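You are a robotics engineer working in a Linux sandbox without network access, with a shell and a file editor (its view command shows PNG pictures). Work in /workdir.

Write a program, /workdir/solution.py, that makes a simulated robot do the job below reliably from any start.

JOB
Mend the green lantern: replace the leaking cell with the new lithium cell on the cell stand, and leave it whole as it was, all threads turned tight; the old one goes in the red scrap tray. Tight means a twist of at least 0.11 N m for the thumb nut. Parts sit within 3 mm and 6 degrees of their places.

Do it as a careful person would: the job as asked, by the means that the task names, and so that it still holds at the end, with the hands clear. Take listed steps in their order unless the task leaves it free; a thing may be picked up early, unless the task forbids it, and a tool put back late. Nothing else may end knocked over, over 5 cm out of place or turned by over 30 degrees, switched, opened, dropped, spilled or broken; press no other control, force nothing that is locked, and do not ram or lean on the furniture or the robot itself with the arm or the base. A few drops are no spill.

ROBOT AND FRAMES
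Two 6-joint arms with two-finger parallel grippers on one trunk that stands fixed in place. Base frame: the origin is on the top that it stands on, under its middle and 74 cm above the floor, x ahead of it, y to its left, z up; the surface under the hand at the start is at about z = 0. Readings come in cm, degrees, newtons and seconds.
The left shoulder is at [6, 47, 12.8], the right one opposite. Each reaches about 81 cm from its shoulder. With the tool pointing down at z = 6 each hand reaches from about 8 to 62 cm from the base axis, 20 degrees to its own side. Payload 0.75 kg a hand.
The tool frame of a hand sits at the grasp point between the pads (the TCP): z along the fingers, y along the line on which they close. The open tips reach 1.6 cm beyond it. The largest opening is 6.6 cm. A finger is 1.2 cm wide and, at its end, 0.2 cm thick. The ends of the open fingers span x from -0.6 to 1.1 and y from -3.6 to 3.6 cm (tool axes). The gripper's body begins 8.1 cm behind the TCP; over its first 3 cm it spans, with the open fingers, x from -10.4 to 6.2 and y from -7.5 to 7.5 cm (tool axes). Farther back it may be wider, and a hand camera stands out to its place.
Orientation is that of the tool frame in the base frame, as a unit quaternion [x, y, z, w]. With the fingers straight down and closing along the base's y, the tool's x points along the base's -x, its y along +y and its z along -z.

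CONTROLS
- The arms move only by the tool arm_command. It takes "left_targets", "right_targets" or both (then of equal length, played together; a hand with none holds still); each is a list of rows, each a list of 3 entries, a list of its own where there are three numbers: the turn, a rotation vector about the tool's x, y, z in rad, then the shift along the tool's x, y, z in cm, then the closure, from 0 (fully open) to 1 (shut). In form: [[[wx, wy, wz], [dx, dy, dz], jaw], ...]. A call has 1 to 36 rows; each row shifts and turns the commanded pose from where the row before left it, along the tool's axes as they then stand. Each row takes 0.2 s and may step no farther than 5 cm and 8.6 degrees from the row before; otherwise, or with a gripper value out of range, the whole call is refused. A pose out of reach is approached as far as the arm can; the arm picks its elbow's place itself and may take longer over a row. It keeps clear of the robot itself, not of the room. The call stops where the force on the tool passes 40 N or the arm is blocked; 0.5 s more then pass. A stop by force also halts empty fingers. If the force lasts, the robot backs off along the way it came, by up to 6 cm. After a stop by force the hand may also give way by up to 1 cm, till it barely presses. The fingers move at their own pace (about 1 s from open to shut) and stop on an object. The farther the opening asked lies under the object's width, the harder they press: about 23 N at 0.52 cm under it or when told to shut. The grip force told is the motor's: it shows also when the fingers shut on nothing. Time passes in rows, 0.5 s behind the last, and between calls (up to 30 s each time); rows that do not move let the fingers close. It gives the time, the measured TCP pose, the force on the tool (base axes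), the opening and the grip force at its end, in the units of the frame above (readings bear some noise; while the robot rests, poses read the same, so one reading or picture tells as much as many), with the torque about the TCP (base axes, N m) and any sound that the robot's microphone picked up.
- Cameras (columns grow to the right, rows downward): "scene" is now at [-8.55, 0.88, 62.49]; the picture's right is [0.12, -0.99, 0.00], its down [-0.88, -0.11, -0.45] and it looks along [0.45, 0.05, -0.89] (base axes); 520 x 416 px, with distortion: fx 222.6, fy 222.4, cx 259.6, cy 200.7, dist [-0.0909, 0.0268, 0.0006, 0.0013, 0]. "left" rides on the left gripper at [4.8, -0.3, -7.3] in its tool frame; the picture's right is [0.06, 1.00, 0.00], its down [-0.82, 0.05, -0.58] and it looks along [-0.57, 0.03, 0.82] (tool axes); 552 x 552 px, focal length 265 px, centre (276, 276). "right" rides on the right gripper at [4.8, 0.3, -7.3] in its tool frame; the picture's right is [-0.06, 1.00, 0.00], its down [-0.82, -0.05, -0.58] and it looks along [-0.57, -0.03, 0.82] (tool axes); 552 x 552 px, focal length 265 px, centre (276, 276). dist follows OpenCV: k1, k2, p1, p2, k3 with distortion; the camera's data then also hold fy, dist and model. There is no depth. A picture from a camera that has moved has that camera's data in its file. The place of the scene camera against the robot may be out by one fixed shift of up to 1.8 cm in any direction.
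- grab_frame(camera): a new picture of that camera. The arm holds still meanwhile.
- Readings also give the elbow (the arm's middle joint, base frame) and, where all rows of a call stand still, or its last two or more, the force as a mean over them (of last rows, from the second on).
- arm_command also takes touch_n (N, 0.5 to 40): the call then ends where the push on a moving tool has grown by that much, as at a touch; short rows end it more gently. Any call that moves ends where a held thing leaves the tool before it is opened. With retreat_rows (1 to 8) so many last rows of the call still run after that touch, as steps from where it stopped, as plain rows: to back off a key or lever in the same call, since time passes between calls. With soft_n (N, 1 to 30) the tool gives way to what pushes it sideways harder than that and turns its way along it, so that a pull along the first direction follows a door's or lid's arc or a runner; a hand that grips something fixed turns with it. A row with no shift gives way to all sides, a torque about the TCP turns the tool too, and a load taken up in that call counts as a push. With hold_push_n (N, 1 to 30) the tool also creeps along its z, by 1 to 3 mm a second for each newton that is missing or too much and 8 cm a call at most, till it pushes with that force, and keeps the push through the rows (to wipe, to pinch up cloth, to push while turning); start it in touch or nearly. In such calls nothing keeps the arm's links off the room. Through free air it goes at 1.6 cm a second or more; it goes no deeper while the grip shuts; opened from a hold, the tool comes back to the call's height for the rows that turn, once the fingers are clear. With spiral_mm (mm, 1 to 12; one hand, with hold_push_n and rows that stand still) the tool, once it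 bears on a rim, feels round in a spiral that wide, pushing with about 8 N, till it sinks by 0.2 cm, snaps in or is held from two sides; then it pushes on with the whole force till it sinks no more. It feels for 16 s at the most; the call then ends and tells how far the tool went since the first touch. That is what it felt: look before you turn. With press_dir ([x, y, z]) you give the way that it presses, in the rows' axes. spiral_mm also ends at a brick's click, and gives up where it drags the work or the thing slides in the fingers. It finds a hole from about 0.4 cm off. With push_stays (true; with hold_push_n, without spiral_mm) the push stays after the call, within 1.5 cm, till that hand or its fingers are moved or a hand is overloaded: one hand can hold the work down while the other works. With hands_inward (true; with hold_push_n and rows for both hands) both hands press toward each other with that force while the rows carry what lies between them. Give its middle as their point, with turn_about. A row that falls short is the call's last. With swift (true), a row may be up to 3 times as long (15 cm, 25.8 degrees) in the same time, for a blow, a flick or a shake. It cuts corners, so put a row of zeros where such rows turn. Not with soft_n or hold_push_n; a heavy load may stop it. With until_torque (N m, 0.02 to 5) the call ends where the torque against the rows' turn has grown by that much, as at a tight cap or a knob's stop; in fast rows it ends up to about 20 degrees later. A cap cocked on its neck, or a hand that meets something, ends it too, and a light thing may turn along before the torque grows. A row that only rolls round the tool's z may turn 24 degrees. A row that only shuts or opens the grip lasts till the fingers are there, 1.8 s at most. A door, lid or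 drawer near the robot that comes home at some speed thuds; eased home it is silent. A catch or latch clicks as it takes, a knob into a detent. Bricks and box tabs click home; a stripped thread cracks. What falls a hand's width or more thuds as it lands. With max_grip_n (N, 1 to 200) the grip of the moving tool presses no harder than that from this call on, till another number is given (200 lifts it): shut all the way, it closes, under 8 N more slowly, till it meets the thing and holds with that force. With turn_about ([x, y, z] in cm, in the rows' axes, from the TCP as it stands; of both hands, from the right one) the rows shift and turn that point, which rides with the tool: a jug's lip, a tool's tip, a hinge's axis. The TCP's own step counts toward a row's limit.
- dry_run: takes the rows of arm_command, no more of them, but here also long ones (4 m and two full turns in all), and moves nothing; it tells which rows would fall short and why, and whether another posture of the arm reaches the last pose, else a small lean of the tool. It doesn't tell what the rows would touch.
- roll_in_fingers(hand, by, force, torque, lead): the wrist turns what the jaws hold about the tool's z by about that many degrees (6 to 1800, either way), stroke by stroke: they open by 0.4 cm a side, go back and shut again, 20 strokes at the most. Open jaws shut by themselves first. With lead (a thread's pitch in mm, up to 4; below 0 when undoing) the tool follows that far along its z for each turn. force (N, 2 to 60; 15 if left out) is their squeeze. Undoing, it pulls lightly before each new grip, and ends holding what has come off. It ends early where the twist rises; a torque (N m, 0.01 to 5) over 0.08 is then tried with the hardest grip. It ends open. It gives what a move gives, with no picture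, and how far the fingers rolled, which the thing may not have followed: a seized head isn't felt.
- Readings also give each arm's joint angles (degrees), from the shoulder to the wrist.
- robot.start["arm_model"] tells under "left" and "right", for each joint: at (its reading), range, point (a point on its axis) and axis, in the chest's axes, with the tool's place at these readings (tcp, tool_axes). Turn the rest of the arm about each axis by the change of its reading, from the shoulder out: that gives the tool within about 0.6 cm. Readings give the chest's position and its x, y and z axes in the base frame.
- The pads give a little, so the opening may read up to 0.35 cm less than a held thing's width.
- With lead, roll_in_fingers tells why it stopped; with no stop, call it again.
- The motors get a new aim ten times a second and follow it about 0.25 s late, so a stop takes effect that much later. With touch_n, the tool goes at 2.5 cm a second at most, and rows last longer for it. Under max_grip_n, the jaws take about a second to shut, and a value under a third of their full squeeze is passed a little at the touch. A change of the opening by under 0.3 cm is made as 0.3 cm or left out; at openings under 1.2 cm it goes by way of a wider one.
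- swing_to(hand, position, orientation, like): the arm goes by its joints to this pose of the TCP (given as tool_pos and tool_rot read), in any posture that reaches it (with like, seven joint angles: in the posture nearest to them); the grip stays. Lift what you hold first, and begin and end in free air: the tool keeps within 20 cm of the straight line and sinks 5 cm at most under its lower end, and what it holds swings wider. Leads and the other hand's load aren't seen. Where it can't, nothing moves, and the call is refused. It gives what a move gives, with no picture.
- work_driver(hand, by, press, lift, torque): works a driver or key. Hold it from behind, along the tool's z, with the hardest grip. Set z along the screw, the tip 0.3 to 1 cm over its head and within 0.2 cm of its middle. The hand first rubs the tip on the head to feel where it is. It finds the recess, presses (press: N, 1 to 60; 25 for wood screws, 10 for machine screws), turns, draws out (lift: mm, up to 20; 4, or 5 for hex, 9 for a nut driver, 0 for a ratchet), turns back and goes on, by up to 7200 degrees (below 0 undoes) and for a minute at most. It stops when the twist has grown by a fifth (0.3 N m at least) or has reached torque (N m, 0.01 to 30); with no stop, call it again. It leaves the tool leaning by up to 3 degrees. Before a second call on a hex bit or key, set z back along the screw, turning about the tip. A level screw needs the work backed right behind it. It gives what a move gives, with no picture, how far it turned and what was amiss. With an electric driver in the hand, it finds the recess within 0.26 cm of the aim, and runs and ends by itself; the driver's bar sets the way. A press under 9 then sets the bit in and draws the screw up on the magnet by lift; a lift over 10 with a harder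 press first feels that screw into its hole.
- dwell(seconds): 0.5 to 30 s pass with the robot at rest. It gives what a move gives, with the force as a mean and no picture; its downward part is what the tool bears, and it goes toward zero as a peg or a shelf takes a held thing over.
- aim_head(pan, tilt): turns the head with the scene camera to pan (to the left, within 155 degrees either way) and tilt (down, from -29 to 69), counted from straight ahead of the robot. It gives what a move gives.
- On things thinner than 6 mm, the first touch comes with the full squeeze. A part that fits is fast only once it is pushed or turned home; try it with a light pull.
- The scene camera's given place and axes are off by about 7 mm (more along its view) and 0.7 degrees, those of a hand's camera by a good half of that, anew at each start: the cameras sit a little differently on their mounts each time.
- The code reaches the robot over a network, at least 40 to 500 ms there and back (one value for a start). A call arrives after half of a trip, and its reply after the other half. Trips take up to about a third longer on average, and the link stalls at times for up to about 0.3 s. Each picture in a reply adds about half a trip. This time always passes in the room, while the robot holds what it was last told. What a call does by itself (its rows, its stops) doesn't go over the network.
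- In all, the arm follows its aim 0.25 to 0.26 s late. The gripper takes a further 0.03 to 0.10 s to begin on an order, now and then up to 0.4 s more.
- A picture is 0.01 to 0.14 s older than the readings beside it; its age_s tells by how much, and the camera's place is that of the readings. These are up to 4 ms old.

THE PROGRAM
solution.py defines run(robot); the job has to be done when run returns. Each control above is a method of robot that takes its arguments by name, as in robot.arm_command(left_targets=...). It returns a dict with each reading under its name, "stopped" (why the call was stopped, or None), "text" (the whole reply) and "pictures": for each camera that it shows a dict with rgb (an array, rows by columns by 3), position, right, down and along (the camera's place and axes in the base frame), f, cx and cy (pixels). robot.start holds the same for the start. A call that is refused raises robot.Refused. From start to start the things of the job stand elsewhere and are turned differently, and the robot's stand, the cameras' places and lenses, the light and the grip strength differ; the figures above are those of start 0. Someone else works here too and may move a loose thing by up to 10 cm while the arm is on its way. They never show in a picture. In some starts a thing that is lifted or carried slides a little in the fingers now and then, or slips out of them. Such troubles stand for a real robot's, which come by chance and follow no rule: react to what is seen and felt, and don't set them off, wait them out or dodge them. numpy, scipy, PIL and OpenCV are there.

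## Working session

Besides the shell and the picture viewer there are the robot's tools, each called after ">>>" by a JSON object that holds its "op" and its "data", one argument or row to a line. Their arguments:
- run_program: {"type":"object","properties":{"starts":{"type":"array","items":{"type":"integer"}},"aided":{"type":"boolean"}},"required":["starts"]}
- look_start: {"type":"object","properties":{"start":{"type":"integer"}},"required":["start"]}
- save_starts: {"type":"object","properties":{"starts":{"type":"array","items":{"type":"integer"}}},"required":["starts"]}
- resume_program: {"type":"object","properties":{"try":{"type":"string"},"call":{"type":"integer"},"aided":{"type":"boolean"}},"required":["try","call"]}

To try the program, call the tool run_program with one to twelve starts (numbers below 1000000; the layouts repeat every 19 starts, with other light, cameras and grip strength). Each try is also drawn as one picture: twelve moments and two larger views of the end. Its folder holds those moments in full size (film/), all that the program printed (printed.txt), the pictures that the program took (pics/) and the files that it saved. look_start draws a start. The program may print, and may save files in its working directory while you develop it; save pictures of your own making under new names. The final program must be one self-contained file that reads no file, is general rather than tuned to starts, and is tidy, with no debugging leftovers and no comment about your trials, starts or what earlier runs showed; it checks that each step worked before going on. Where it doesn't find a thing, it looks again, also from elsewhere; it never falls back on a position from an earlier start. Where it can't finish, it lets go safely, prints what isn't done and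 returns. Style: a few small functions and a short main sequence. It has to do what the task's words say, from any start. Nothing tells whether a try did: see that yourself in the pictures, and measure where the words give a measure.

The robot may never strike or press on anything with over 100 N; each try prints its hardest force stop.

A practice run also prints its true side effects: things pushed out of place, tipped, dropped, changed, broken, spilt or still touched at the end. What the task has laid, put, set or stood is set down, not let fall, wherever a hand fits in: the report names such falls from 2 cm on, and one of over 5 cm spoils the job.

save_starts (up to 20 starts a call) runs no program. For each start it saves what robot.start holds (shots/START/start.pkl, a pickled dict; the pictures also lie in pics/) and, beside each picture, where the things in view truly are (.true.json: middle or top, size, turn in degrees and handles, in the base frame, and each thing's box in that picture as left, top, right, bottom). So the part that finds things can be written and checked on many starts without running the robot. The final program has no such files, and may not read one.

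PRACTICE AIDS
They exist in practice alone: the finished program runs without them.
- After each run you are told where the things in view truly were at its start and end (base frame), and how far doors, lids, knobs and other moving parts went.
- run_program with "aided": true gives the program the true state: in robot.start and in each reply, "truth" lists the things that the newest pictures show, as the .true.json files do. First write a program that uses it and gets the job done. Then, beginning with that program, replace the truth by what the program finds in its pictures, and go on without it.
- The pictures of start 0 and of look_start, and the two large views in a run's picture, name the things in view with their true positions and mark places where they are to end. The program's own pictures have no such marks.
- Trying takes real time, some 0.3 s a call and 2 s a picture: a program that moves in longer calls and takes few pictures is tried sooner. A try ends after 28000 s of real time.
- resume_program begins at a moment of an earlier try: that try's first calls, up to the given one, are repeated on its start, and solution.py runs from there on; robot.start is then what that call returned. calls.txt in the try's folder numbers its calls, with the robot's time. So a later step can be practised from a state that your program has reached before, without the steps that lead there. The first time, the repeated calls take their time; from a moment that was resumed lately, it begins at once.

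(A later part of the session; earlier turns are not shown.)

```bash
cd /workdir && ls dev runs && wc -l dev/p*.py dev/hook.py && cat dev/p1.py dev/p2.py
```

```text
dev:
arm1.py
dims.py
e1.py
e10.py
e11.py
e2.py
e3.py
e4.py
e5.py
e6.py
e7.py
e8.py
e9.py
fingercal.pkl
fingercal.py
hook.py
kin0.py
lib0.py
mk.sh
mont.py
mv.py
p1.py
p2.py
p3.py
p4.py
p5.py
plot.py
show.py
t1.py
t2.py
t3.pkl
t3.py
t4.py
t5.py
t6.py
t7.py
t8.py
vis0.py

runs:
002_start1
003_start0
004_start0
005_start0
005_start11
005_start2
006_start0
006_start11
007_start0
008_start0
009_start0
010_start0
011_start0
012_start2
013_start0
014_start0
015_start0
016_start0
017_start0
018_start5
  160 dev/p1.py
  163 dev/p2.py
  235 dev/p3.py
  224 dev/p4.py
  365 dev/p5.py
   13 dev/plot.py
   85 dev/hook.py
 1245 total
"""Swaps the leaking cell of the lantern.

The thumb nut comes off, the cover is lifted off the rod with all that stands on it, the cells
are changed, and all goes back in reverse. Things are found by colour, then measured by fitting
their edges in the hand cameras' pictures. Lengths are in cm; poses are 4 x 4 matrices.
"""
from collections import namedtuple
from functools import cached_property

import cv2
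import numpy as np
from numpy.linalg import inv, norm
from scipy.linalg import block_diag
from scipy.spatial.transform import Rotation


class Trouble(Exception):
    """A step has not worked."""


# ---------------------------------------------------------------- poses

def frame(position=(0, 0, 0), axes=np.eye(3)):
    T = np.eye(4)
    T[:3, :3], T[:3, 3] = axes, position
    return T


def turn(axis, degrees):
    return Rotation.from_euler(axis, degrees, degrees=True).as_matrix()


def upright(position, yaw=0.0):
    return frame(position, turn('z', yaw))


def pointing(position, yaw, pitch=0.0):
    """A tool pose with the fingers down, or pitched forward, and the camera behind them."""
    return frame(position, turn('z', yaw) @ turn('y', -pitch) @ np.diag([-1.0, 1.0, -1.0]))


def nudge(x):
    return frame(x[:3], Rotation.from_rotvec(x[3:]).as_matrix())


def twist(T):
    return np.r_[T[:3, 3], Rotation.from_matrix(T[:3, :3]).as_rotvec()]


def apply(T, points):
    return np.asarray(points, float) @ T[:3, :3].T + T[:3, 3]


def up(T, rise):
    return frame([0, 0, rise]) @ T


def heading(T):
    return np.degrees(np.arctan2(-T[0, 1], T[1, 1]))


def lean(T):
    return np.degrees(np.arccos(np.clip(T[2, 2], -1, 1)))


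def apart(A, B):
    return norm(A[:2, 3] - B[:2, 3])


def wrap(angle, period=360):
    return (angle + period / 2) % period - period / 2


def unit(v):
    return v / (norm(v, axis=-1, keepdims=True) + 1e-12)


# ---------------------------------------------------------------- shapes

# An upright prism with half sizes hx, hy and corner radius r; a mouth is just the rim of a hole.
Solid = namedtuple('Solid', 'hx hy r z0 z1 x mouth', defaults=(0.0, False))


def drum(diameter, z0, z1):
    return Solid(diameter / 2, diameter / 2, diameter / 2, z0, z1)


def mouth(diameter, z):
    return drum(diameter, z, z)._replace(mouth=True)


def shifted(shape, z, x=0.0):
    return [s._replace(z0=s.z0 + z, z1=s.z1 + z, x=s.x + x) for s in shape]


COVER_SEAT, NUT_SEAT, CELL_SEAT = 4.2, 14.0, 0.5
SOCKET_X, SOCKET_TOP, ROD_TOP, THREAD = 2.12, 4.8, 15.2, 0.6
NUT = [drum(3.0, 0, 1.6), mouth(0.66, 1.6)]
CELL = [drum(1.8, 0, 6.47)]
COVER = [Solid(4.2, 2.8, 0.4, 0, 3.4)]
GLOBE = [drum(5.4, 3.4, 8.4)]
HOOD = [drum(5.8, 8.4, 9.8), mouth(0.72, 9.8)]
STACK = COVER + [drum(4.5, 3.4, 4.4), drum(2.2, 4.4, 7.7)] + HOOD
FOOT = [Solid(4.2, 2.8, 0.35, 0, COVER_SEAT)]
OPEN = FOOT + [Solid(3.82, 2.42, 0.33, COVER_SEAT, SOCKET_TOP), drum(0.56, SOCKET_TOP, ROD_TOP)]
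CLOSED = FOOT + shifted(STACK, COVER_SEAT) + [drum(0.56, NUT_SEAT, ROD_TOP)]
WHOLE = FOOT + shifted(STACK, COVER_SEAT) + shifted(NUT, NUT_SEAT)
TRAY = [Solid(7.5, 5.5, 1.0, 0, 2.8), Solid(7.1, 5.1, 0.6, 2.8, 2.8, mouth=True)]


def rim(solid, step):
    """Points round a solid's cross-section, and their outward normals."""
    a, b = solid.hx - solid.r, solid.hy - solid.r
    corners = np.array([[a, b], [-a, b], [-a, -b], [a, -b]])
    centres, angles = [], []
    for k, corner in enumerate(corners):
        side = corners[(k + 1) % 4] - corner
        n, m = max(4, int(solid.r * np.pi / 2 / step)), int(norm(side) / step)
        centres += [corner] * n + [corner + side * (i + 0.5) / m for i in range(m)]
        angles += list(k + (np.arange(n) + 0.5) / n) + [k + 1] * m
    angles = np.array(angles) * np.pi / 2
    normals = np.c_[np.cos(angles), np.sin(angles)]
    return np.array(centres) + solid.r * normals + [solid.x, 0], normals


def contour(shape, eye, step):
    """Points and tangents of a shape's rims, and of its flanks as an eye sees them."""
    points, tangents = [], []
    for solid in shape:
        p, n = rim(solid, step)
        for z in {solid.z0, solid.z1}:
            points.append(np.c_[p, np.full(len(p), z)])
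            tangents.append(np.c_[-n[:, 1], n[:, 0], np.zeros(len(p))])
        facing = ((eye[:2] - p) * n).sum(1)
        z = np.arange(solid.z0 + step / 2, solid.z1, step)
        for i in np.flatnonzero(facing * np.roll(facing, -1) < 0):
            pair = [i, (i + 1) % len(p)]
            share = np.abs(facing[pair[::-1]]) / np.abs(facing[pair]).sum()
            flank = share @ (p - solid.r * n)[pair] + solid.r * unit(share @ n[pair])
            points.append(np.c_[np.tile(flank, (len(z), 1)), z])
            tangents.append(np.tile([0, 0, 1.0], (len(z), 1)))
    return np.vstack(points), np.vstack(tangents)


def hidden(points, eye, shape, grow):
    """Which points a slightly grown or shrunk shape hides from an eye."""
    behind = np.zeros(len(points), bool)
    rays = eye - points + 1e-9
    for s in shape:
        if s.mouth:
            continue
        a = (np.array([s.x - s.hx, -s.hy, s.z0]) - grow - points) / rays
        b = (np.array([s.x + s.hx, s.hy, s.z1]) + grow - points) / rays
        enter, leave = np.minimum(a, b).max(1).clip(0, 1), np.maximum(a, b).min(1).clip(0, 1)
        t = enter[:, None] + np.outer(leave - enter, np.linspace(0, 1, 9))
        out = np.abs(points[:, None, :2] + t[..., None] * rays[:, None, :2] - [s.x, 0]) - [s.hx - s.r, s.hy - s.r]
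        behind |= (leave > enter) & (norm(out.clip(0), axis=2).min(1) < s.r + grow)
    return behind


# ---------------------------------------------------------------- pictures

# Corners of a finger in the tool frame, y counted from its inner face.
FINGER_EDGE = np.array([[1.602, 1.819, -2.13], [0.896, 0.163, 1.47], [0.896, 0.008, 1.47],
                        [-0.088, 0.008, 1.47], [-1.929, 0.516, -3.63]])
FINGER_MASK = np.array([[1.6, 1.82, -2], [0.9, 0.16, 1.6], [0.9, 0, 1.6], [-0.09, 0, 1.6],
                        [-2.9, 0.6, -6.2], [-2.9, 0.6, -9], [2, 9, -9], [3, 4.95, -5]])
GRID, POLE_FOOT = 0.5, 10
TABLE = np.stack(np.meshgrid(np.arange(5, 56, GRID), np.arange(-50, 50, GRID), [0], indexing='ij'), -1)[:, :, 0]

Fit = namedtuple('Fit', 'pose quality information')


class View:
    """A picture without distortion, and the pose of the camera that took it."""

    def __init__(self, picture, pose):
        self.rgb, self.f, self.pose = picture['rgb'], picture['f'], pose
        self.centre = np.array([picture['cx'], picture['cy']]) - 0.5
        if 'dist' in picture:
            K = np.array([[self.f, 0, self.centre[0]], [0, self.f, self.centre[1]], [0, 0, 1]])
            self.rgb = cv2.undistort(self.rgb, K, np.array(picture['dist'], float))
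        self.tone = cv2.GaussianBlur(np.log(self.rgb.astype(np.float32) + 20), (0, 0), 0.7)
        self.gx, self.gy = (cv2.Sobel(self.tone, -1, i, 1 - i, ksize=1) / 2 for i in (1, 0))
        self.clear = np.pad(np.ones(np.array(self.rgb.shape[:2]) - 6, np.uint8), 3)

    def blank(self, corners):
        outline = [self.pixels(corners).round().astype(np.int32)]
        cv2.fillPoly(self.clear, outline, 0)
        cv2.polylines(self.clear, outline, True, 0, 5)

    def pixels(self, points):
        p = apply(inv(self.pose), points)
        return p[..., :2] / p[..., 2:].clip(0.5) * self.f + self.centre

    def sample(self, image, pixels):
        i = np.round(pixels).astype(int).clip(0, np.array(self.clear.shape[::-1]) - 1)
        return image[i[..., 1], i[..., 0]]

    def across(self, pixels, normals, offsets):
        """Colour gradients across and along edges, at some offsets to their sides."""
        at = (pixels[:, None] + offsets[:, None] * normals[:, None]).astype(np.float32)
        gx, gy = (cv2.remap(g, at, None, cv2.INTER_CUBIC) for g in (self.gx, self.gy))
        nx, ny = normals[:, None, :1], normals[:, None, 1:]
        return gx * nx + gy * ny, gx * ny - gy * nx, self.sample(self.clear, at)

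    @cached_property
    def edge_maps(self):
        """Blurred edge strength at half size, for each of eight directions."""
        maps = []
        for a in np.arange(8) * np.pi / 8:
            across = norm(self.gx * np.cos(a) + self.gy * np.sin(a), axis=2)
            along = norm(self.gx * np.sin(a) - self.gy * np.cos(a), axis=2)
            strength = np.tanh((across - 1.5 * along).clip(0) / 0.08).astype(np.float32) * self.clear
            maps.append(cv2.GaussianBlur(cv2.dilate(strength, np.ones((3, 3))), (0, 0), 1.2)[::2, ::2])
        return np.array(maps)

    @cached_property
    def colours(self):
        """Masks of the colours that matter, judged against the table's own."""
        at = self.pixels(TABLE[10:80:2, 40:160:2])
        seen = self.sample(self.tone, at)[self.sample(self.clear, at) > 0]
        r, g, b = np.moveaxis(self.tone - np.median(seen, axis=0), 2, 0)
        masks = dict(green=(g - r > 0.3) & (g - b > 0.05) & (g < -0.25), blue=(b - r > 0.25) & (b - g > 0.08),
                     red=(r - g > 0.6) & (g - b < 0.3), brown=(r - b > 0.2) & (g < -0.4),
                     dark=(g < -0.8) & (abs(r - g) < 0.25), table=(abs(r - g) < 0.08) & (abs(g - b) < 0.1) & (g > -0.7))
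        masks['other'] = ~(masks['green'] | masks['blue'] | masks['red'] | masks['dark'])
        return {name: mask & (self.clear > 0) for name, mask in masks.items()}

    def spot(self, marks, floor):
        """Where on the table a thing's colour marks fit best, and the share of them that do."""
        toward = unit((self.pose[:3, 3] - TABLE) * [1, 1, 0])
        beside = np.cross([0, 0, 1], toward)
        score = np.mean([self.sample(self.colours[colour], self.pixels(TABLE + a * toward + b * beside + [0, 0, floor + z]))
                         for colour, a, b, z in marks], axis=0)
        smooth = cv2.GaussianBlur(score, (0, 0), 1) * (norm(TABLE, axis=2) > POLE_FOOT)
        peak = TABLE.reshape(-1, 3)[smooth.argmax()]
        top = (norm(TABLE - peak, axis=2) < 4) & (smooth > smooth.max() - 0.03)
        return TABLE[top].mean(0) + [0, 0, floor], score[top].max()

    def edges(self, shape, pose, others, step=0.2):
        """Points and tangents of the edges of a shape that neither it nor other shapes hide."""
        eye = (inv(pose) @ self.pose)[:3, 3]
        points, tangents = contour(shape, eye, step)
        keep = ~hidden(points, eye, shape, -0.02)
        for other, at in others:
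            keep &= ~hidden(apply(inv(at) @ pose, points), (inv(at) @ self.pose)[:3, 3], other, 0.03)
        return points[keep], tangents[keep]

    def trace(self, points, tangents, pose):
        pixels = self.pixels(apply(pose, points))
        along = unit(self.pixels(apply(pose, points + 0.01 * tangents)) - pixels)
        return pixels, np.c_[-along[:, 1], along[:, 0]]

    def slide(self, shape, guess, others, sigma, reach, tries):
        """Scored poses: variations of a guess, each slid across the picture to its best match."""
        points, tangents = self.edges(shape, guess, others, 0.4 if shape[0].hx > 2 else 0.2)
        if len(points) < 10:
            return []
        h, eye, middle = reach // 2, self.pose[:3, 3], frame(points.mean(0))
        padded = np.pad(self.edge_maps, ((0, 0), (2 * h + 1,) * 2, (2 * h + 1,) * 2))
        windows = np.lib.stride_tricks.sliding_window_view(padded, (2 * h + 1,) * 2, (1, 2))
        aim, random, found = (guess @ middle)[:3, 3], np.random.default_rng(0), []
        for k in range(tries):
            pose = guess @ middle @ nudge(random.normal(size=6) * sigma * 0.6 * (k > 0))
            pose[:3, 3] = eye + unit(aim - eye) * norm(pose[:3, 3] - eye)
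            pixels, normals = self.trace(points, tangents, pose @ inv(middle))
            way = np.round(np.arctan2(normals[:, 1], normals[:, 0]) / np.pi * 8).astype(int) % 8
            i = (np.round(pixels / 2).astype(int) + h + 1).clip(0, np.array(windows.shape[2:0:-1]) - 1)
            score = windows[way, i[:, 1], i[:, 0]].mean(0)
            shift = 2 * (np.array(np.unravel_index(score.argmax(), score.shape))[::-1] - h)
            ray = self.pose[:3, :3] @ np.r_[(self.pixels(aim) + shift - self.centre) / self.f, 1]
            swing = Rotation.align_vectors([unit(ray)], [unit(aim - eye)])[0].as_matrix()
            found.append((score.max(), frame(eye, swing) @ frame(-eye) @ pose @ inv(middle), guess))
        return found

    def fit(self, shape, pose, guess, sigma, others):
        """Draws a pose onto the nearest edges, held near a guess by its standard deviations."""
        prior = np.diag(np.asarray(sigma, float) ** -2)
        for reach in (6, 4, 3, 2, 1.5, 1.5):
            points, tangents = self.edges(shape, pose, others)
            pixels, normals = self.trace(points, tangents, pose)
            keep = self.sample(self.clear, pixels) > 0
            if keep.sum() < 20:
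                return Fit(pose, 0.0, prior)
            points, pixels, normals = points[keep], pixels[keep], normals[keep]
            offsets = np.arange(-reach, reach + 0.01, 0.25)
            across, along, clear = self.across(pixels, normals, offsets)
            miss, slope = crest((norm(across, axis=2) - 0.7 * norm(along, axis=2)).clip(0) * clear, offsets, 0.06)
            strength = np.tanh(slope / 0.04) ** 2
            J = np.stack([((self.pixels(apply(pose @ nudge(e), points)) - pixels) * normals).sum(1) / 1e-4
                          for e in 1e-4 * np.eye(6)], 1)
            step, information = robust_step(J, miss, strength, reach, prior, twist(inv(guess) @ pose))
            pose = pose @ nudge(step)
        return Fit(pose, np.mean(strength * (abs(miss - J @ step) < 0.8)), information)

    def find(self, shape, guesses, sigma, others=(), reach=12, tries=12):
        """The best fit of a shape within some pixels of one of the guessed poses."""
        starts = [s for guess in guesses for s in self.slide(shape, guess, others, np.array(sigma), reach, tries)]
        starts.sort(key=lambda start: -start[0])
        fits = [self.fit(shape, pose, guess, sigma, others) for _, pose, guess in starts[:2 + reach // 15]]
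        return max(fits, key=lambda fit: fit.quality, default=Fit(guesses[0], 0.0, None))


def crest(profiles, offsets, strong):
    """The place and height of each profile's best peak: a strong one, near the middle."""
    a, b, c = profiles[:, :-2], profiles[:, 1:-1], profiles[:, 2:]
    height = b * ((b >= c) & (b > a)).astype(float)
    place = offsets[1:-1] + (0.125 * (a - c) / np.minimum(a - 2 * b + c, -1e-9)).clip(-0.25, 0.25)
    best = (np.tanh(height / strong) * np.exp(-0.5 * (offsets[1:-1] / offsets[-1]) ** 2)).argmax(1)
    return place[np.arange(len(best)), best], height[np.arange(len(best)), best]


def robust_step(J, miss, strength, reach, prior, offset):
    """A least-squares step that plays down stray edges."""
    step = np.zeros(6)
    for scale in reach / np.array([2, 3, 4, 4]):
        weight = strength / (1 + ((J @ step - miss) / scale) ** 2) / max(1.0, scale) ** 2
        information = J.T @ (J * weight[:, None]) + prior
        step = np.linalg.solve(information, J.T @ (weight * miss) - prior @ offset)
    return step, information
```

```bash
cd /workdir && cat dev/p3.py dev/p4.py
```

```text
# ---------------------------------------------------------------- arms

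JOINTS = [0, 1, 3, 4, 5, 6]
REST = np.radians([60, 20, 70, 0, 90, 0])
PLAY = np.radians([0.12, 0.4, 0.35, 0.12, 0.2, 0.15])       # dead band of each joint
PLAY_PER_CM = np.radians([0, 0.013, 0, 0, 0, 0])            # its growth with the arm's lever
SAG_PER_CM = np.radians([0, -0.02, 0, 0, 0, 0])
WIDEST, CLEAR_Z = 6.6, 16.5


class Arm:
    """One arm: its kinematics with the joints' reading errors, and moves that allow for friction."""

    def __init__(self, robot, side):
        self.robot, self.side = robot, side
        model = robot.start['arm_model'][side]
        chest = frame(robot.start['chest position'], np.transpose(robot.start['chest axes']))
        self.zero, self.limits = np.radians(model['at'])[JOINTS], np.radians(model['range'])[JOINTS]
        self.pivots = apply(chest, model['point'])[JOINTS]
        self.axes = unit(np.array(model['axis'])[JOINTS] @ chest[:3, :3].T)
        self.home = chest @ frame(model['tcp'], Rotation.from_matrix(np.transpose(model['tool_axes'])).as_matrix())
        self.skews = np.cross(np.eye(3), self.axes[:, None])
        self.sign = 1 if side == 'left' else -1
        along = unit(np.array([-0.574, 0.035 * self.sign, 0.818]))
        down = unit(np.cross(along, [0.06 * self.sign, 0.998, 0]))
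        self.mount = frame([4.8, -0.3 * self.sign, -7.3], np.c_[np.cross(down, along), down, along])
        self.errors = np.zeros(18)      # joint offsets, joint slopes, camera mount
        self.mount_doubt, self.sightings, self.landmarks = None, [], []
        self.read(robot.start)
        self.aim, self.closure, self.load = self.q.copy(), 0.0, None
        self.bias, self.play = np.zeros(6), PLAY.copy()
        self.bias -= self.slack(self.q, 0)

    def chain(self, q):
        """The tool pose and its Jacobian at some joint angles."""
        R, t, pivots, axes = np.eye(3), np.zeros(3), [], []
        for K, axis, pivot, angle in zip(self.skews, self.axes, self.pivots, q - self.zero):
            pivots.append(R @ pivot + t)
            axes.append(R @ axis)
            R = R @ (np.eye(3) + np.sin(angle) * K + (1 - np.cos(angle)) * K @ K)
            t = pivots[-1] - R @ pivot
        T = frame(t, R) @ self.home
        return T, np.c_[np.cross(axes, T[:3, 3] - pivots), axes].T

    def corrected(self, q, errors=None):
        errors = self.errors if errors is None else errors
        return self.chain(q + errors[:6] + errors[6:12] * (q - REST))

    def camera(self, q, errors):
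        return self.corrected(q, errors)[0] @ self.mount @ nudge(errors[12:18])

    @property
    def pose(self):
        return self.corrected(self.q)[0]

    def span(self, place):
        return norm(place[..., :2] - self.pivots[0, :2], axis=-1)

    def bearing(self, place):
        return np.degrees(np.arctan2(*(place[:2] - self.pivots[0, :2])[::-1]))

    def solve(self, T, near=None):
        """Joint readings that put the tool at a pose, or None."""
        q = near
        if near is None:
            q = REST.copy()
            q[0] = np.radians(self.bearing(T[:3, 3] - 20 * T[:3, 2])) * self.axes[0, 2]
            q[5] = twist(inv(self.corrected(q)[0]) @ T)[5] * (self.axes[5] @ self.home[:3, 2])
        for _ in range(40):
            at, J = self.corrected(q)
            miss = np.r_[T[:3, 3] - at[:3, 3], at[:3, :3] @ twist(inv(at) @ T)[3:]]
            if np.abs(miss * [1, 1, 1, 20, 20, 20]).max() < 1e-3:
                return wrap(q, 2 * np.pi) if near is None else q
            step = np.linalg.lstsq(J, miss, rcond=1e-6)[0]
            q = q + step / max(1, np.abs(step).max() / 0.3)
        return None

    def reaches(self, T):
        q = self.solve(T)
        return (q is not None and q[2] > 0.3 and q[4] > 0.2
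                and np.all((q > self.limits[:, 0] + 0.02) & (q < self.limits[:, 1] - 0.02)))

    def within_reach(self, T):
        """The pose, drawn toward the shoulder as far as is needed."""
        inward = unit((self.pivots[0] - T[:3, 3]) * [1, 1, 0])
        for shift in range(30):
            if self.reaches(frame(shift * inward) @ T):
                return frame(shift * inward) @ T
        raise Trouble('a place is out of reach')

    def read(self, reply):
        q = np.radians(reply[f'{self.side}_joint angles'])[JOINTS]
        T, J = self.chain(q)
        miss = reply[f'{self.side}_tool_pos'] - T[:3, 3]
        self.q = q + J[:3].T @ np.linalg.solve(J[:3] @ J[:3].T + 300 * np.eye(3), miss)
        self.opening, self.stopped = reply[f'{self.side}_grip_width'], reply.get('stopped')
        self.torque = np.array(reply[f'{self.side}_ft_torque'])

    def command(self, steps, **options):
        """Plays steps of the tool (shift, then turn) until they end or the robot stops them."""
        rows = [[list(map(float, step[3:])), list(map(float, step[:3])), self.closure] for step in steps]
        for i in range(0, len(rows), 36):
            self.read(self.robot.arm_command(**{f'{self.side}_targets': rows[i:i + 36]}, **options))
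            if self.stopped:
                break
        if self.stopped or 'hold_push_n' in options:
            self.aim = self.q + self.bias
        if self.stopped and 'until_torque' not in options:
            raise Trouble(f'the {self.side} arm was stopped: {self.stopped}')

    def slack(self, q, way):
        """How far the joints' aims have to lead them, going some way."""
        T, J = self.chain(q)
        lever = np.abs(J[2] - 10 * np.cross(J[3:].T, T[:3, 2])[:, 2])
        return self.bias + SAG_PER_CM * lever + (self.play + PLAY_PER_CM * lever) * way

    def move(self, T, speed=12.0, free=True):
        """Goes to a pose in a straight line; a free move also teaches the friction model."""
        goal, start = self.solve(T), self.pose[:3, 3]
        if goal is None:
            raise Trouble('a place is out of reach')
        swing = np.degrees(norm(goal - self.q)) / min(25, 4 * speed)
        t = np.linspace(0, 1, int(2.7 + max(norm(T[:3, 3] - start) / speed, swing) / 0.2))
        t, path = t * t * (3 - 2 * t), [self.q]
        for share in t[1:]:
            between = self.q + share * (goal - self.q)
            q = self.solve(frame(start + share * (T[:3, 3] - start), self.corrected(between)[0][:3, :3]), between)
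            path.append(between if q is None else q)
        way = np.clip(np.diff(path, axis=0) / np.diff(t)[:, None] / np.radians(0.06), -1, 1)
        aims = [q + self.slack(q, w) for q, w in zip(path, np.r_[way[:1], way])]
        aims += [aims[-1], aims[-1], goal + self.slack(goal, 0)]
        poses = [self.chain(q)[0] for q in [self.aim] + aims]
        steps = [twist(inv(a) @ b) for a, b in zip(poses, poses[1:])]
        parts = [int(max(norm(step[:3]) / 4.9, norm(step[3:]) / 0.148)) + 1 for step in steps]
        self.aim = aims[-1]
        self.command([step / n for step, n in zip(steps, parts) for _ in range(n)])
        if free:
            miss = np.clip((goal - self.q) * np.abs(way[-1]), -0.03, 0.03)
            self.bias += 0.4 * miss
            self.play = np.clip(self.play + 0.1 * miss * way[-1], 0, 2 * PLAY)

    def settle(self, T, tolerance=0.1, speed=5.0):
        """Repeats a move until the tool rests within a tolerance of the pose."""
        for _ in range(8):
            self.move(T, speed)
            if norm((T[:3, 3] - self.pose[:3, 3]) * [1, 1, 0.5]) < tolerance:
                break

    def travel(self, T):
        """Goes to a pose by way of a height at which the hand and its load clear everything."""
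        here = self.pose
        if apart(here, T) > 1.5 or norm(twist(inv(here) @ T)[3:]) > 0.2:
            height = CLEAR_Z + max(3.0, self.load.held[2, 3] if self.load else 0)
            for end in (here, T):
                if end[2, 3] < height - 0.5:
                    self.move(self.within_reach(up(end, height - end[2, 3])), 8.0)
        self.move(T, 8.0)

    def roll(self, degrees, step=22.0, **options):
        """Turns the tool about its own axis, clockwise seen from behind."""
        n = int(abs(degrees) / step) + 1
        self.aim[5] += np.radians(degrees) * np.sign(self.axes[5] @ self.home[:3, 2])
        self.command([np.r_[np.zeros(5), np.radians(degrees) / n]] * n, **options)

    def grip(self, opening):
        self.closure = float(np.clip(1 - opening / WIDEST, 0, 1))
        self.command([np.zeros(6)])

    def look(self, mask=True):
        self.read(self.robot.dwell(seconds=0.5))
        picture = self.robot.grab_frame(camera=self.side)['pictures'][self.side]
        view = View(picture, self.camera(self.q, self.errors))
        for side in (1, -1) if mask else ():
            view.blank(apply(self.pose, (FINGER_MASK + [0, self.opening / 2, 0]) * [1, side, 1]))
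        return view

    def stow(self):
        """Takes the hand up and out of the scene camera's way."""
        self.travel(pointing(self.pivots[0] * [1, 1, 0] + [26, 0, 25], -20 * self.sign))

    def align_camera(self):
        """Finds how the camera sits on the hand from the outline of the fingers."""
        shots = []
        for opening in (2.6, WIDEST):
            self.grip(opening)
            shots.append((self.look(mask=False), *finger_outline(self.opening)))
        prior, x = np.diag(np.r_[[0.35] * 3, [0.007] * 3] ** -2.0), np.zeros(6)
        for reach in (35, 20, 10, 4, 2, 2):
            rows = []
            for view, points, tangents in shots:
                tool = view.pose @ inv(nudge(x)) @ inv(self.mount)
                pixels, normals = view.trace(points, tangents, tool)
                offsets = np.arange(-reach, reach + 0.01, 0.25)
                miss, slope = crest(view.across(pixels, normals, offsets)[0].mean(2), offsets, 0.5)
                J = [((view.pixels(apply(view.pose @ inv(self.mount @ nudge(x + e)), points)) - pixels) * normals).sum(1)
                     for e in 1e-4 * np.eye(6)]
                rows.append(np.c_[np.transpose(J) / 1e-4, miss, slope > 0.15])
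            rows = np.vstack(rows)
            step, information = robust_step(rows[:, :6], rows[:, 6], rows[:, 7], reach, prior, x)
            x = x + step
        self.mount, self.mount_doubt = self.mount @ nudge(x), inv(information)

    def learn(self, fit):
        """Adds a sighting of the newest landmark, solves for the arm's errors and gives its pose."""
        doubt = 4 * inv(fit.information) + np.diag([0.03, 0.03, 0.03, 0.001, 0.001, 0.002]) ** 2
        self.sightings.append((self.q, inv(fit.pose) @ self.camera(self.q, self.errors),
                               np.linalg.cholesky(inv(doubt)).T, len(self.landmarks) - 1))

        def misses(x):
            marks = [upright([a, b, 0], yaw) for a, b, yaw in x[18:].reshape(-1, 3)]
            return np.concatenate([weight @ twist(seen @ inv(self.camera(q, x)) @ marks[k])
                                   for q, seen, weight, k in self.sightings])

        prior = inv(block_diag(np.diag(np.radians([1, 1, 1, 4, 3, 5] + [0.8] * 6) ** 2), self.mount_doubt,
                               np.diag([5.0, 5.0, 30.0] * len(self.landmarks)) ** 2))
        x, expected = np.r_[self.errors, np.ravel(self.landmarks)], np.r_[np.zeros(18), np.ravel(self.landmarks)]
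        for _ in range(3):
            miss = misses(x)
            J = np.transpose([(misses(x + e) - miss) / 1e-5 for e in 1e-5 * np.eye(len(x))])
            x = x - np.linalg.solve(J.T @ J + prior, J.T @ miss + prior @ (x - expected))
        self.errors, self.landmarks = x[:18], list(x[18:].reshape(-1, 3))
        return upright([x[-3], x[-2], 0], x[-1])


def finger_outline(opening):
    """Points and tangents on the edges that both fingers show against the table."""
    points, tangents = [], []
    for side in (1, -1):
        corners = (FINGER_EDGE + [0, opening / 2, 0]) * [1, side, 1]
        for i, first, last, n in ((0, 0.25, 0.95, 16), (2, 0.15, 0.85, 8), (3, 0.03, 0.95, 24)):
            points.append(corners[i] + np.outer(np.linspace(first, last, n), corners[i + 1] - corners[i]))
            tangents.append(np.tile(side * unit(corners[i + 1] - corners[i]), (n, 1)))
    return np.vstack(points), np.vstack(tangents)


# ---------------------------------------------------------------- things on the table

def ring(colour, radius, z, n=8):
    return [(colour, radius * np.cos(a), radius * np.sin(a), z) for a in np.arange(n) * 2 * np.pi / n]


def pairs(colour, toward, beside, z):
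    return [(colour, toward, beside, z), (colour, toward, -beside, z)]


# Colour marks: (colour, cm toward the camera, cm to the side, height).
STACK_MARKS = (pairs('green', 1.5, 1.6, 9.8) + pairs('green', 0, 2.2, 9.8) + pairs('dark', 2.8, 1.5, 0.4)
               + pairs('other', 0, 4.5, 9.8) + [('green', 2.2, 0, 9.8), ('other', -4.5, 0, 9.8)])
LANTERN_MARKS = [(c, a, b, z + COVER_SEAT) for c, a, b, z in STACK_MARKS] + pairs('green', 2.8, 0.8, 0.4)
BASE_MARKS = pairs('green', 2.6, 1.2, 0.5) + pairs('green', 2.6, 1.2, 3) + ring('green', 2.7, 4.2) + ring('other', 6.5, 2, 6)
NUT_MARKS = ring('dark', 0.9, 1.6, 6) + pairs('dark', 1.2, 0.5, 0.6) + ring('other', 2.8, 0.8, 6)
NEW_MARKS = sum((pairs('blue', 0.9, 0.3, z) for z in (0.6, 1.7, 2.8, 3.9)), pairs('other', 0, 1.8, 1.5) + pairs('other', 0, 1.8, 4))
OLD_MARKS = ring('brown', 0.65, 6.47, 6) + pairs('table', 0, 1.8, 6.4)
TRAY_MARKS = ring('red', 2, 1) + ring('red', 4.5, 1.5) + ring('red', 6.5, 2, 16)

PAD = np.array([0.25, 0, 0.9])      # the middle of the grip in the tool frame
HAND = np.array([[(-10.4, -7.5, -24), (6.2, 7.5, -8.1)], [(3, -2.5, -9), (6.5, 2.5, -6)],
                 [(-3, -7, -8.1), (3, 7, -2)], [(-1.5, -4, -2), (1.6, 4, 1.6)]])
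POLE = [drum(7, 0, 45)]
GOOD_FIT, WORK_SPAN = 0.55, 48.5


class Thing:
    """A thing that stands on the table, has a seat (x, z) on the lantern, or is held."""

    def __init__(self, name, shape, marks, width=0.0, grip=0.0, seat=None):
        self.name, self.shape, self.marks = name, shape, marks
        self.width, self.grip, self.seat = width, grip, seat
        self.pose = self.held = None
        self.top = max(s.z1 for s in shape)
        self.round = shape[0].hx == shape[0].hy

    @property
    def place(self):
        return self.pose[:3, 3]


class Bench:
    """What is known of the table, and the ways of looking at it."""

    def __init__(self, robot):
        self.robot = robot
        self.arms = [Arm(robot, 'left'), Arm(robot, 'right')]
        self.lantern = Thing('lantern', OPEN, LANTERN_MARKS, 5.8, 13.3)
        self.nut = Thing('thumb nut', NUT, NUT_MARKS, 3.0, 1.25, (0, NUT_SEAT))
        self.stack = Thing('cover', STACK, STACK_MARKS, 5.6, 2.6, (0, COVER_SEAT))
        self.old = Thing('leaking cell', CELL, OLD_MARKS, 1.8, 6.0, (SOCKET_X, CELL_SEAT))
        self.kept = Thing('sound cell', CELL, NEW_MARKS, 1.8, 6.0, (-SOCKET_X, CELL_SEAT))
        self.new = Thing('new cell', CELL, NEW_MARKS, 1.8, 5.7)
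        self.tray = Thing('tray', TRAY, TRAY_MARKS)
        self.things = [self.lantern, self.nut, self.stack, self.old, self.kept, self.new, self.tray]
        self.arm = self.home = self.overview = None
        self.scene_shift = np.zeros(3)

    def parts(self, thing):
        return [thing] + [t for t in self.things if t.seat and thing is self.lantern]

    def outline(self, thing):
        """A thing's shape, with all that sits on it."""
        return thing.shape + [s for t in self.parts(thing)[1:] for s in shifted(t.shape, t.seat[1], t.seat[0])]

    def others(self, thing):
        for arm in self.arms:
            if arm.load:
                self.note(arm.load, arm.pose @ arm.load.held)
        return [(t.shape, t.pose) for t in self.things if t.pose is not None and t not in self.parts(thing)]

    def note(self, thing, pose):
        thing.pose = pose
        for part in self.parts(thing)[1:]:
            part.pose = pose @ frame([part.seat[0], 0, part.seat[1]])

    def nearest_arm(self, place):
        return min(self.arms, key=lambda arm: arm.span(place))

    def survey(self, pan=0):
        """Takes a picture of the whole table, with the hands out of the way."""
        for arm in self.arms:
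            arm.stow()
        self.robot.aim_head(pan=pan, tilt=56)
        picture = self.robot.grab_frame(camera='scene')['pictures']['scene']
        axes = np.transpose([picture['right'], picture['down'], picture['along']])
        self.overview = View(picture, frame(picture['position'] + self.scene_shift, axes))

    def spot(self, view, thing):
        """A rough pose from the thing's colours, or None."""
        marks = BASE_MARKS if thing is self.lantern and not self.stack.seat else thing.marks
        place, score = view.spot(marks, 0.0)
        return upright(place, 0 if thing.pose is None else heading(thing.pose)) if score > 0.7 else None

    def search(self, thing):
        """Looks for a thing all over the table."""
        for pan in (0, 20, -20):
            self.survey(pan)
            pose = self.spot(self.overview, thing)
            if pose is not None:
                return self.note(thing, pose)
        raise Trouble(f'the {thing.name} is nowhere to be seen')

    def fit(self, view, thing, guess, tilt=0.005, wide=False):
        yaws = range(-80, 100, 20) if wide and not thing.round else [0]
        rough = 0.15 + 20 * tilt if wide else 0.15
        sigma = [1.5 if wide else 0.4] * 2 + [rough, tilt, tilt, 0.01 if thing.round else 0.15]
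        return view.find(self.outline(thing), [guess @ upright([0, 0, 0], yaw) for yaw in yaws], sigma,
                         self.others(thing), 50 if wide else 14)

    def recognise(self, view, thing, tilt=0.005):
        """The fit of a thing where it was, or else wherever its colours show it."""
        fit = self.fit(view, thing, thing.pose, tilt)
        if fit.quality < GOOD_FIT + 0.1:
            guesses = [g for g in (thing.pose, self.spot(view, thing)) if g is not None]
            fit = max([fit] + [self.fit(view, thing, g, tilt, True) for g in guesses], key=lambda f: f.quality)
        return fit

    def measure(self, view, thing):
        """Notes the pose of a standing thing; tells whether the picture shows it."""
        if thing.seat and not self.measure(view, self.lantern):
            return False
        fit = self.fit(view, thing, thing.pose) if thing.seat else self.recognise(view, thing)
        if fit.quality > GOOD_FIT:
            grip = frame([0, 0, thing.grip])
            self.note(thing, upright((fit.pose @ grip)[:3, 3], heading(fit.pose)) @ inv(grip))
            if thing is self.nut and thing.seat:
                thing.seat = (0, thing.place[2] - self.lantern.place[2])
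        return fit.quality > GOOD_FIT

    def locate(self, arm, thing, yaw=None):
        """Goes over a thing and measures it; if it is not there, looks from elsewhere."""
        for tries in range(7):
            was = thing.pose
            way = arm.bearing(thing.place) + [0, 40, -40][tries % 3] if yaw is None or tries else yaw
            height = CLEAR_Z + max(3.0, arm.load.held[2, 3] if arm.load else 0)
            pitch = np.clip(2 * (arm.span(thing.place) - 52), 0, 25)
            arm.travel(arm.within_reach(pointing([*thing.place[:2], height], way, pitch)))
            if self.measure(arm.look(), thing):
                if apart(was, thing.pose) < 3:
                    return
            elif tries % 3 == 1:
                self.search(self.lantern if thing.seat else thing)
        raise Trouble(f'the {thing.name} cannot be made out')

    def calibrate(self, arm, thing):
        """Learns the errors of an arm's readings from several views of a standing thing."""
        for other in self.arms:
            other.stow()
        if arm.mount_doubt is None:
            arm.align_camera()
        good = 0
        for side, pitch, back, z in 2 * [(0, 0, 5, 24), (-70, 0, 5, 23), (-70, 25, 6, 20), (-20, -12, 1, 21),
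                                         (0, 28, 10, 20), (20, 0, 2, 20), (70, 25, 6, 20), (70, -5, 4, 23)]:
            yaw = arm.bearing(thing.place) + side
            tool = arm.within_reach(pointing(thing.place * [1, 1, 0] + turn('z', yaw) @ [-back, 0, z], yaw, pitch))
            arm.travel(tool)
            fit = self.recognise(arm.look(), thing, 0.06 if len(arm.sightings) < 5 else 0.02)
            if fit.quality < GOOD_FIT:
                continue
            if not good or (good > 3 and apart(fit.pose, thing.pose) > 1):
                arm.landmarks.append([*fit.pose[:2, 3], heading(fit.pose)])
            self.note(thing, arm.learn(fit))
            good += 1
            if good == 8:
                return
        self.search(thing)
        raise Trouble(f'the {arm.side} hand does not see the {thing.name} well')

    def pinpoint(self, arm, point):
        """Measures the lantern from three sides, to place one of its points exactly."""
        self.locate(arm, self.lantern)
        above, weights, places, yaws = apply(self.lantern.pose, point), [], [], []
        for side in (-100, 0, 100):
            arm.travel(pointing([*above[:2], 19], arm.bearing(above) + side))
            view = arm.look()
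            fit = self.fit(view, self.lantern, self.lantern.pose)
            places.append(apply(fit.pose, point))
            if fit.quality < GOOD_FIT or norm(places[-1] - above) > 0.6:
                raise Trouble('the lantern has moved')
            ray = unit(places[-1] - view.pose[:3, 3])
            weights.append(np.eye(3) - 0.9 * np.outer(ray, ray))
            yaws.append(wrap(heading(fit.pose) - heading(self.lantern.pose)))
        place = np.linalg.solve(sum(weights), sum(w @ p for w, p in zip(weights, places)))
        self.note(self.lantern, upright(place, heading(self.lantern.pose) + np.mean(yaws)) @ frame(-np.array(point)))

    def clutter(self, ignore=None):
        """For each point of the table, how far the nearest thing is."""
        view = self.overview
        free = view.sample(view.colours['table'], view.pixels(TABLE))
        if ignore:
            eye = view.pose[:3, 3] - ignore.place
            free |= hidden(TABLE.reshape(-1, 3) - ignore.place, eye, [drum(13, -1, 7), drum(9, 7, 17)], 0).reshape(free.shape)
        free = cv2.medianBlur(free.astype(np.uint8), 3)
        return GRID * cv2.distanceTransform(np.pad(free, 1), cv2.DIST_L2, 5)[1:-1, 1:-1]

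    def free_place(self, thing, near, spans):
        """A clear place for a thing, close to a point and within some arms' spans."""
        self.survey()
        radius = thing.shape[0].hx + 3.5
        margins = [self.clutter(thing if thing is self.lantern else None) - radius,
                   norm(TABLE, axis=2) - 16, 42 - TABLE[..., 0]]
        for arm, span in spans:
            margins += [span - arm.span(TABLE), arm.span(TABLE) - 26]
        for other in self.things:
            if other is not thing and other.pose is not None and not other.seat:
                gap = 14 if other.top > 8 else radius + other.shape[0].hy
                margins.append(norm((TABLE - other.place)[..., :2], axis=2) - gap)
        score = np.min(margins, axis=0).clip(None, 0) - 0.03 * norm((TABLE - near)[..., :2], axis=2)
        return TABLE.reshape(-1, 3)[score.argmax()]

    def roomiest(self, arm, thing, tools):
        """The first of some tool poses that is in reach and leaves room round the hand, or None."""
        points = np.vstack([apply(pose, np.c_[p, np.full(len(p), z)]) for shape, pose in self.others(thing) + [(POLE, np.eye(4))]
                            for s in shape for p in [rim(s, 1.0)[0]] for z in np.arange(s.z1, s.z0, -2)])

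        def room(tool):
            p = apply(inv(tool), points)[:, None]
            return min(1.5, np.maximum(HAND[:, 0] - p, p - HAND[:, 1]).max(2).min())

        return max((T for T in tools if arm.reaches(T) and arm.reaches(up(T, 4))), key=room, default=None)
```

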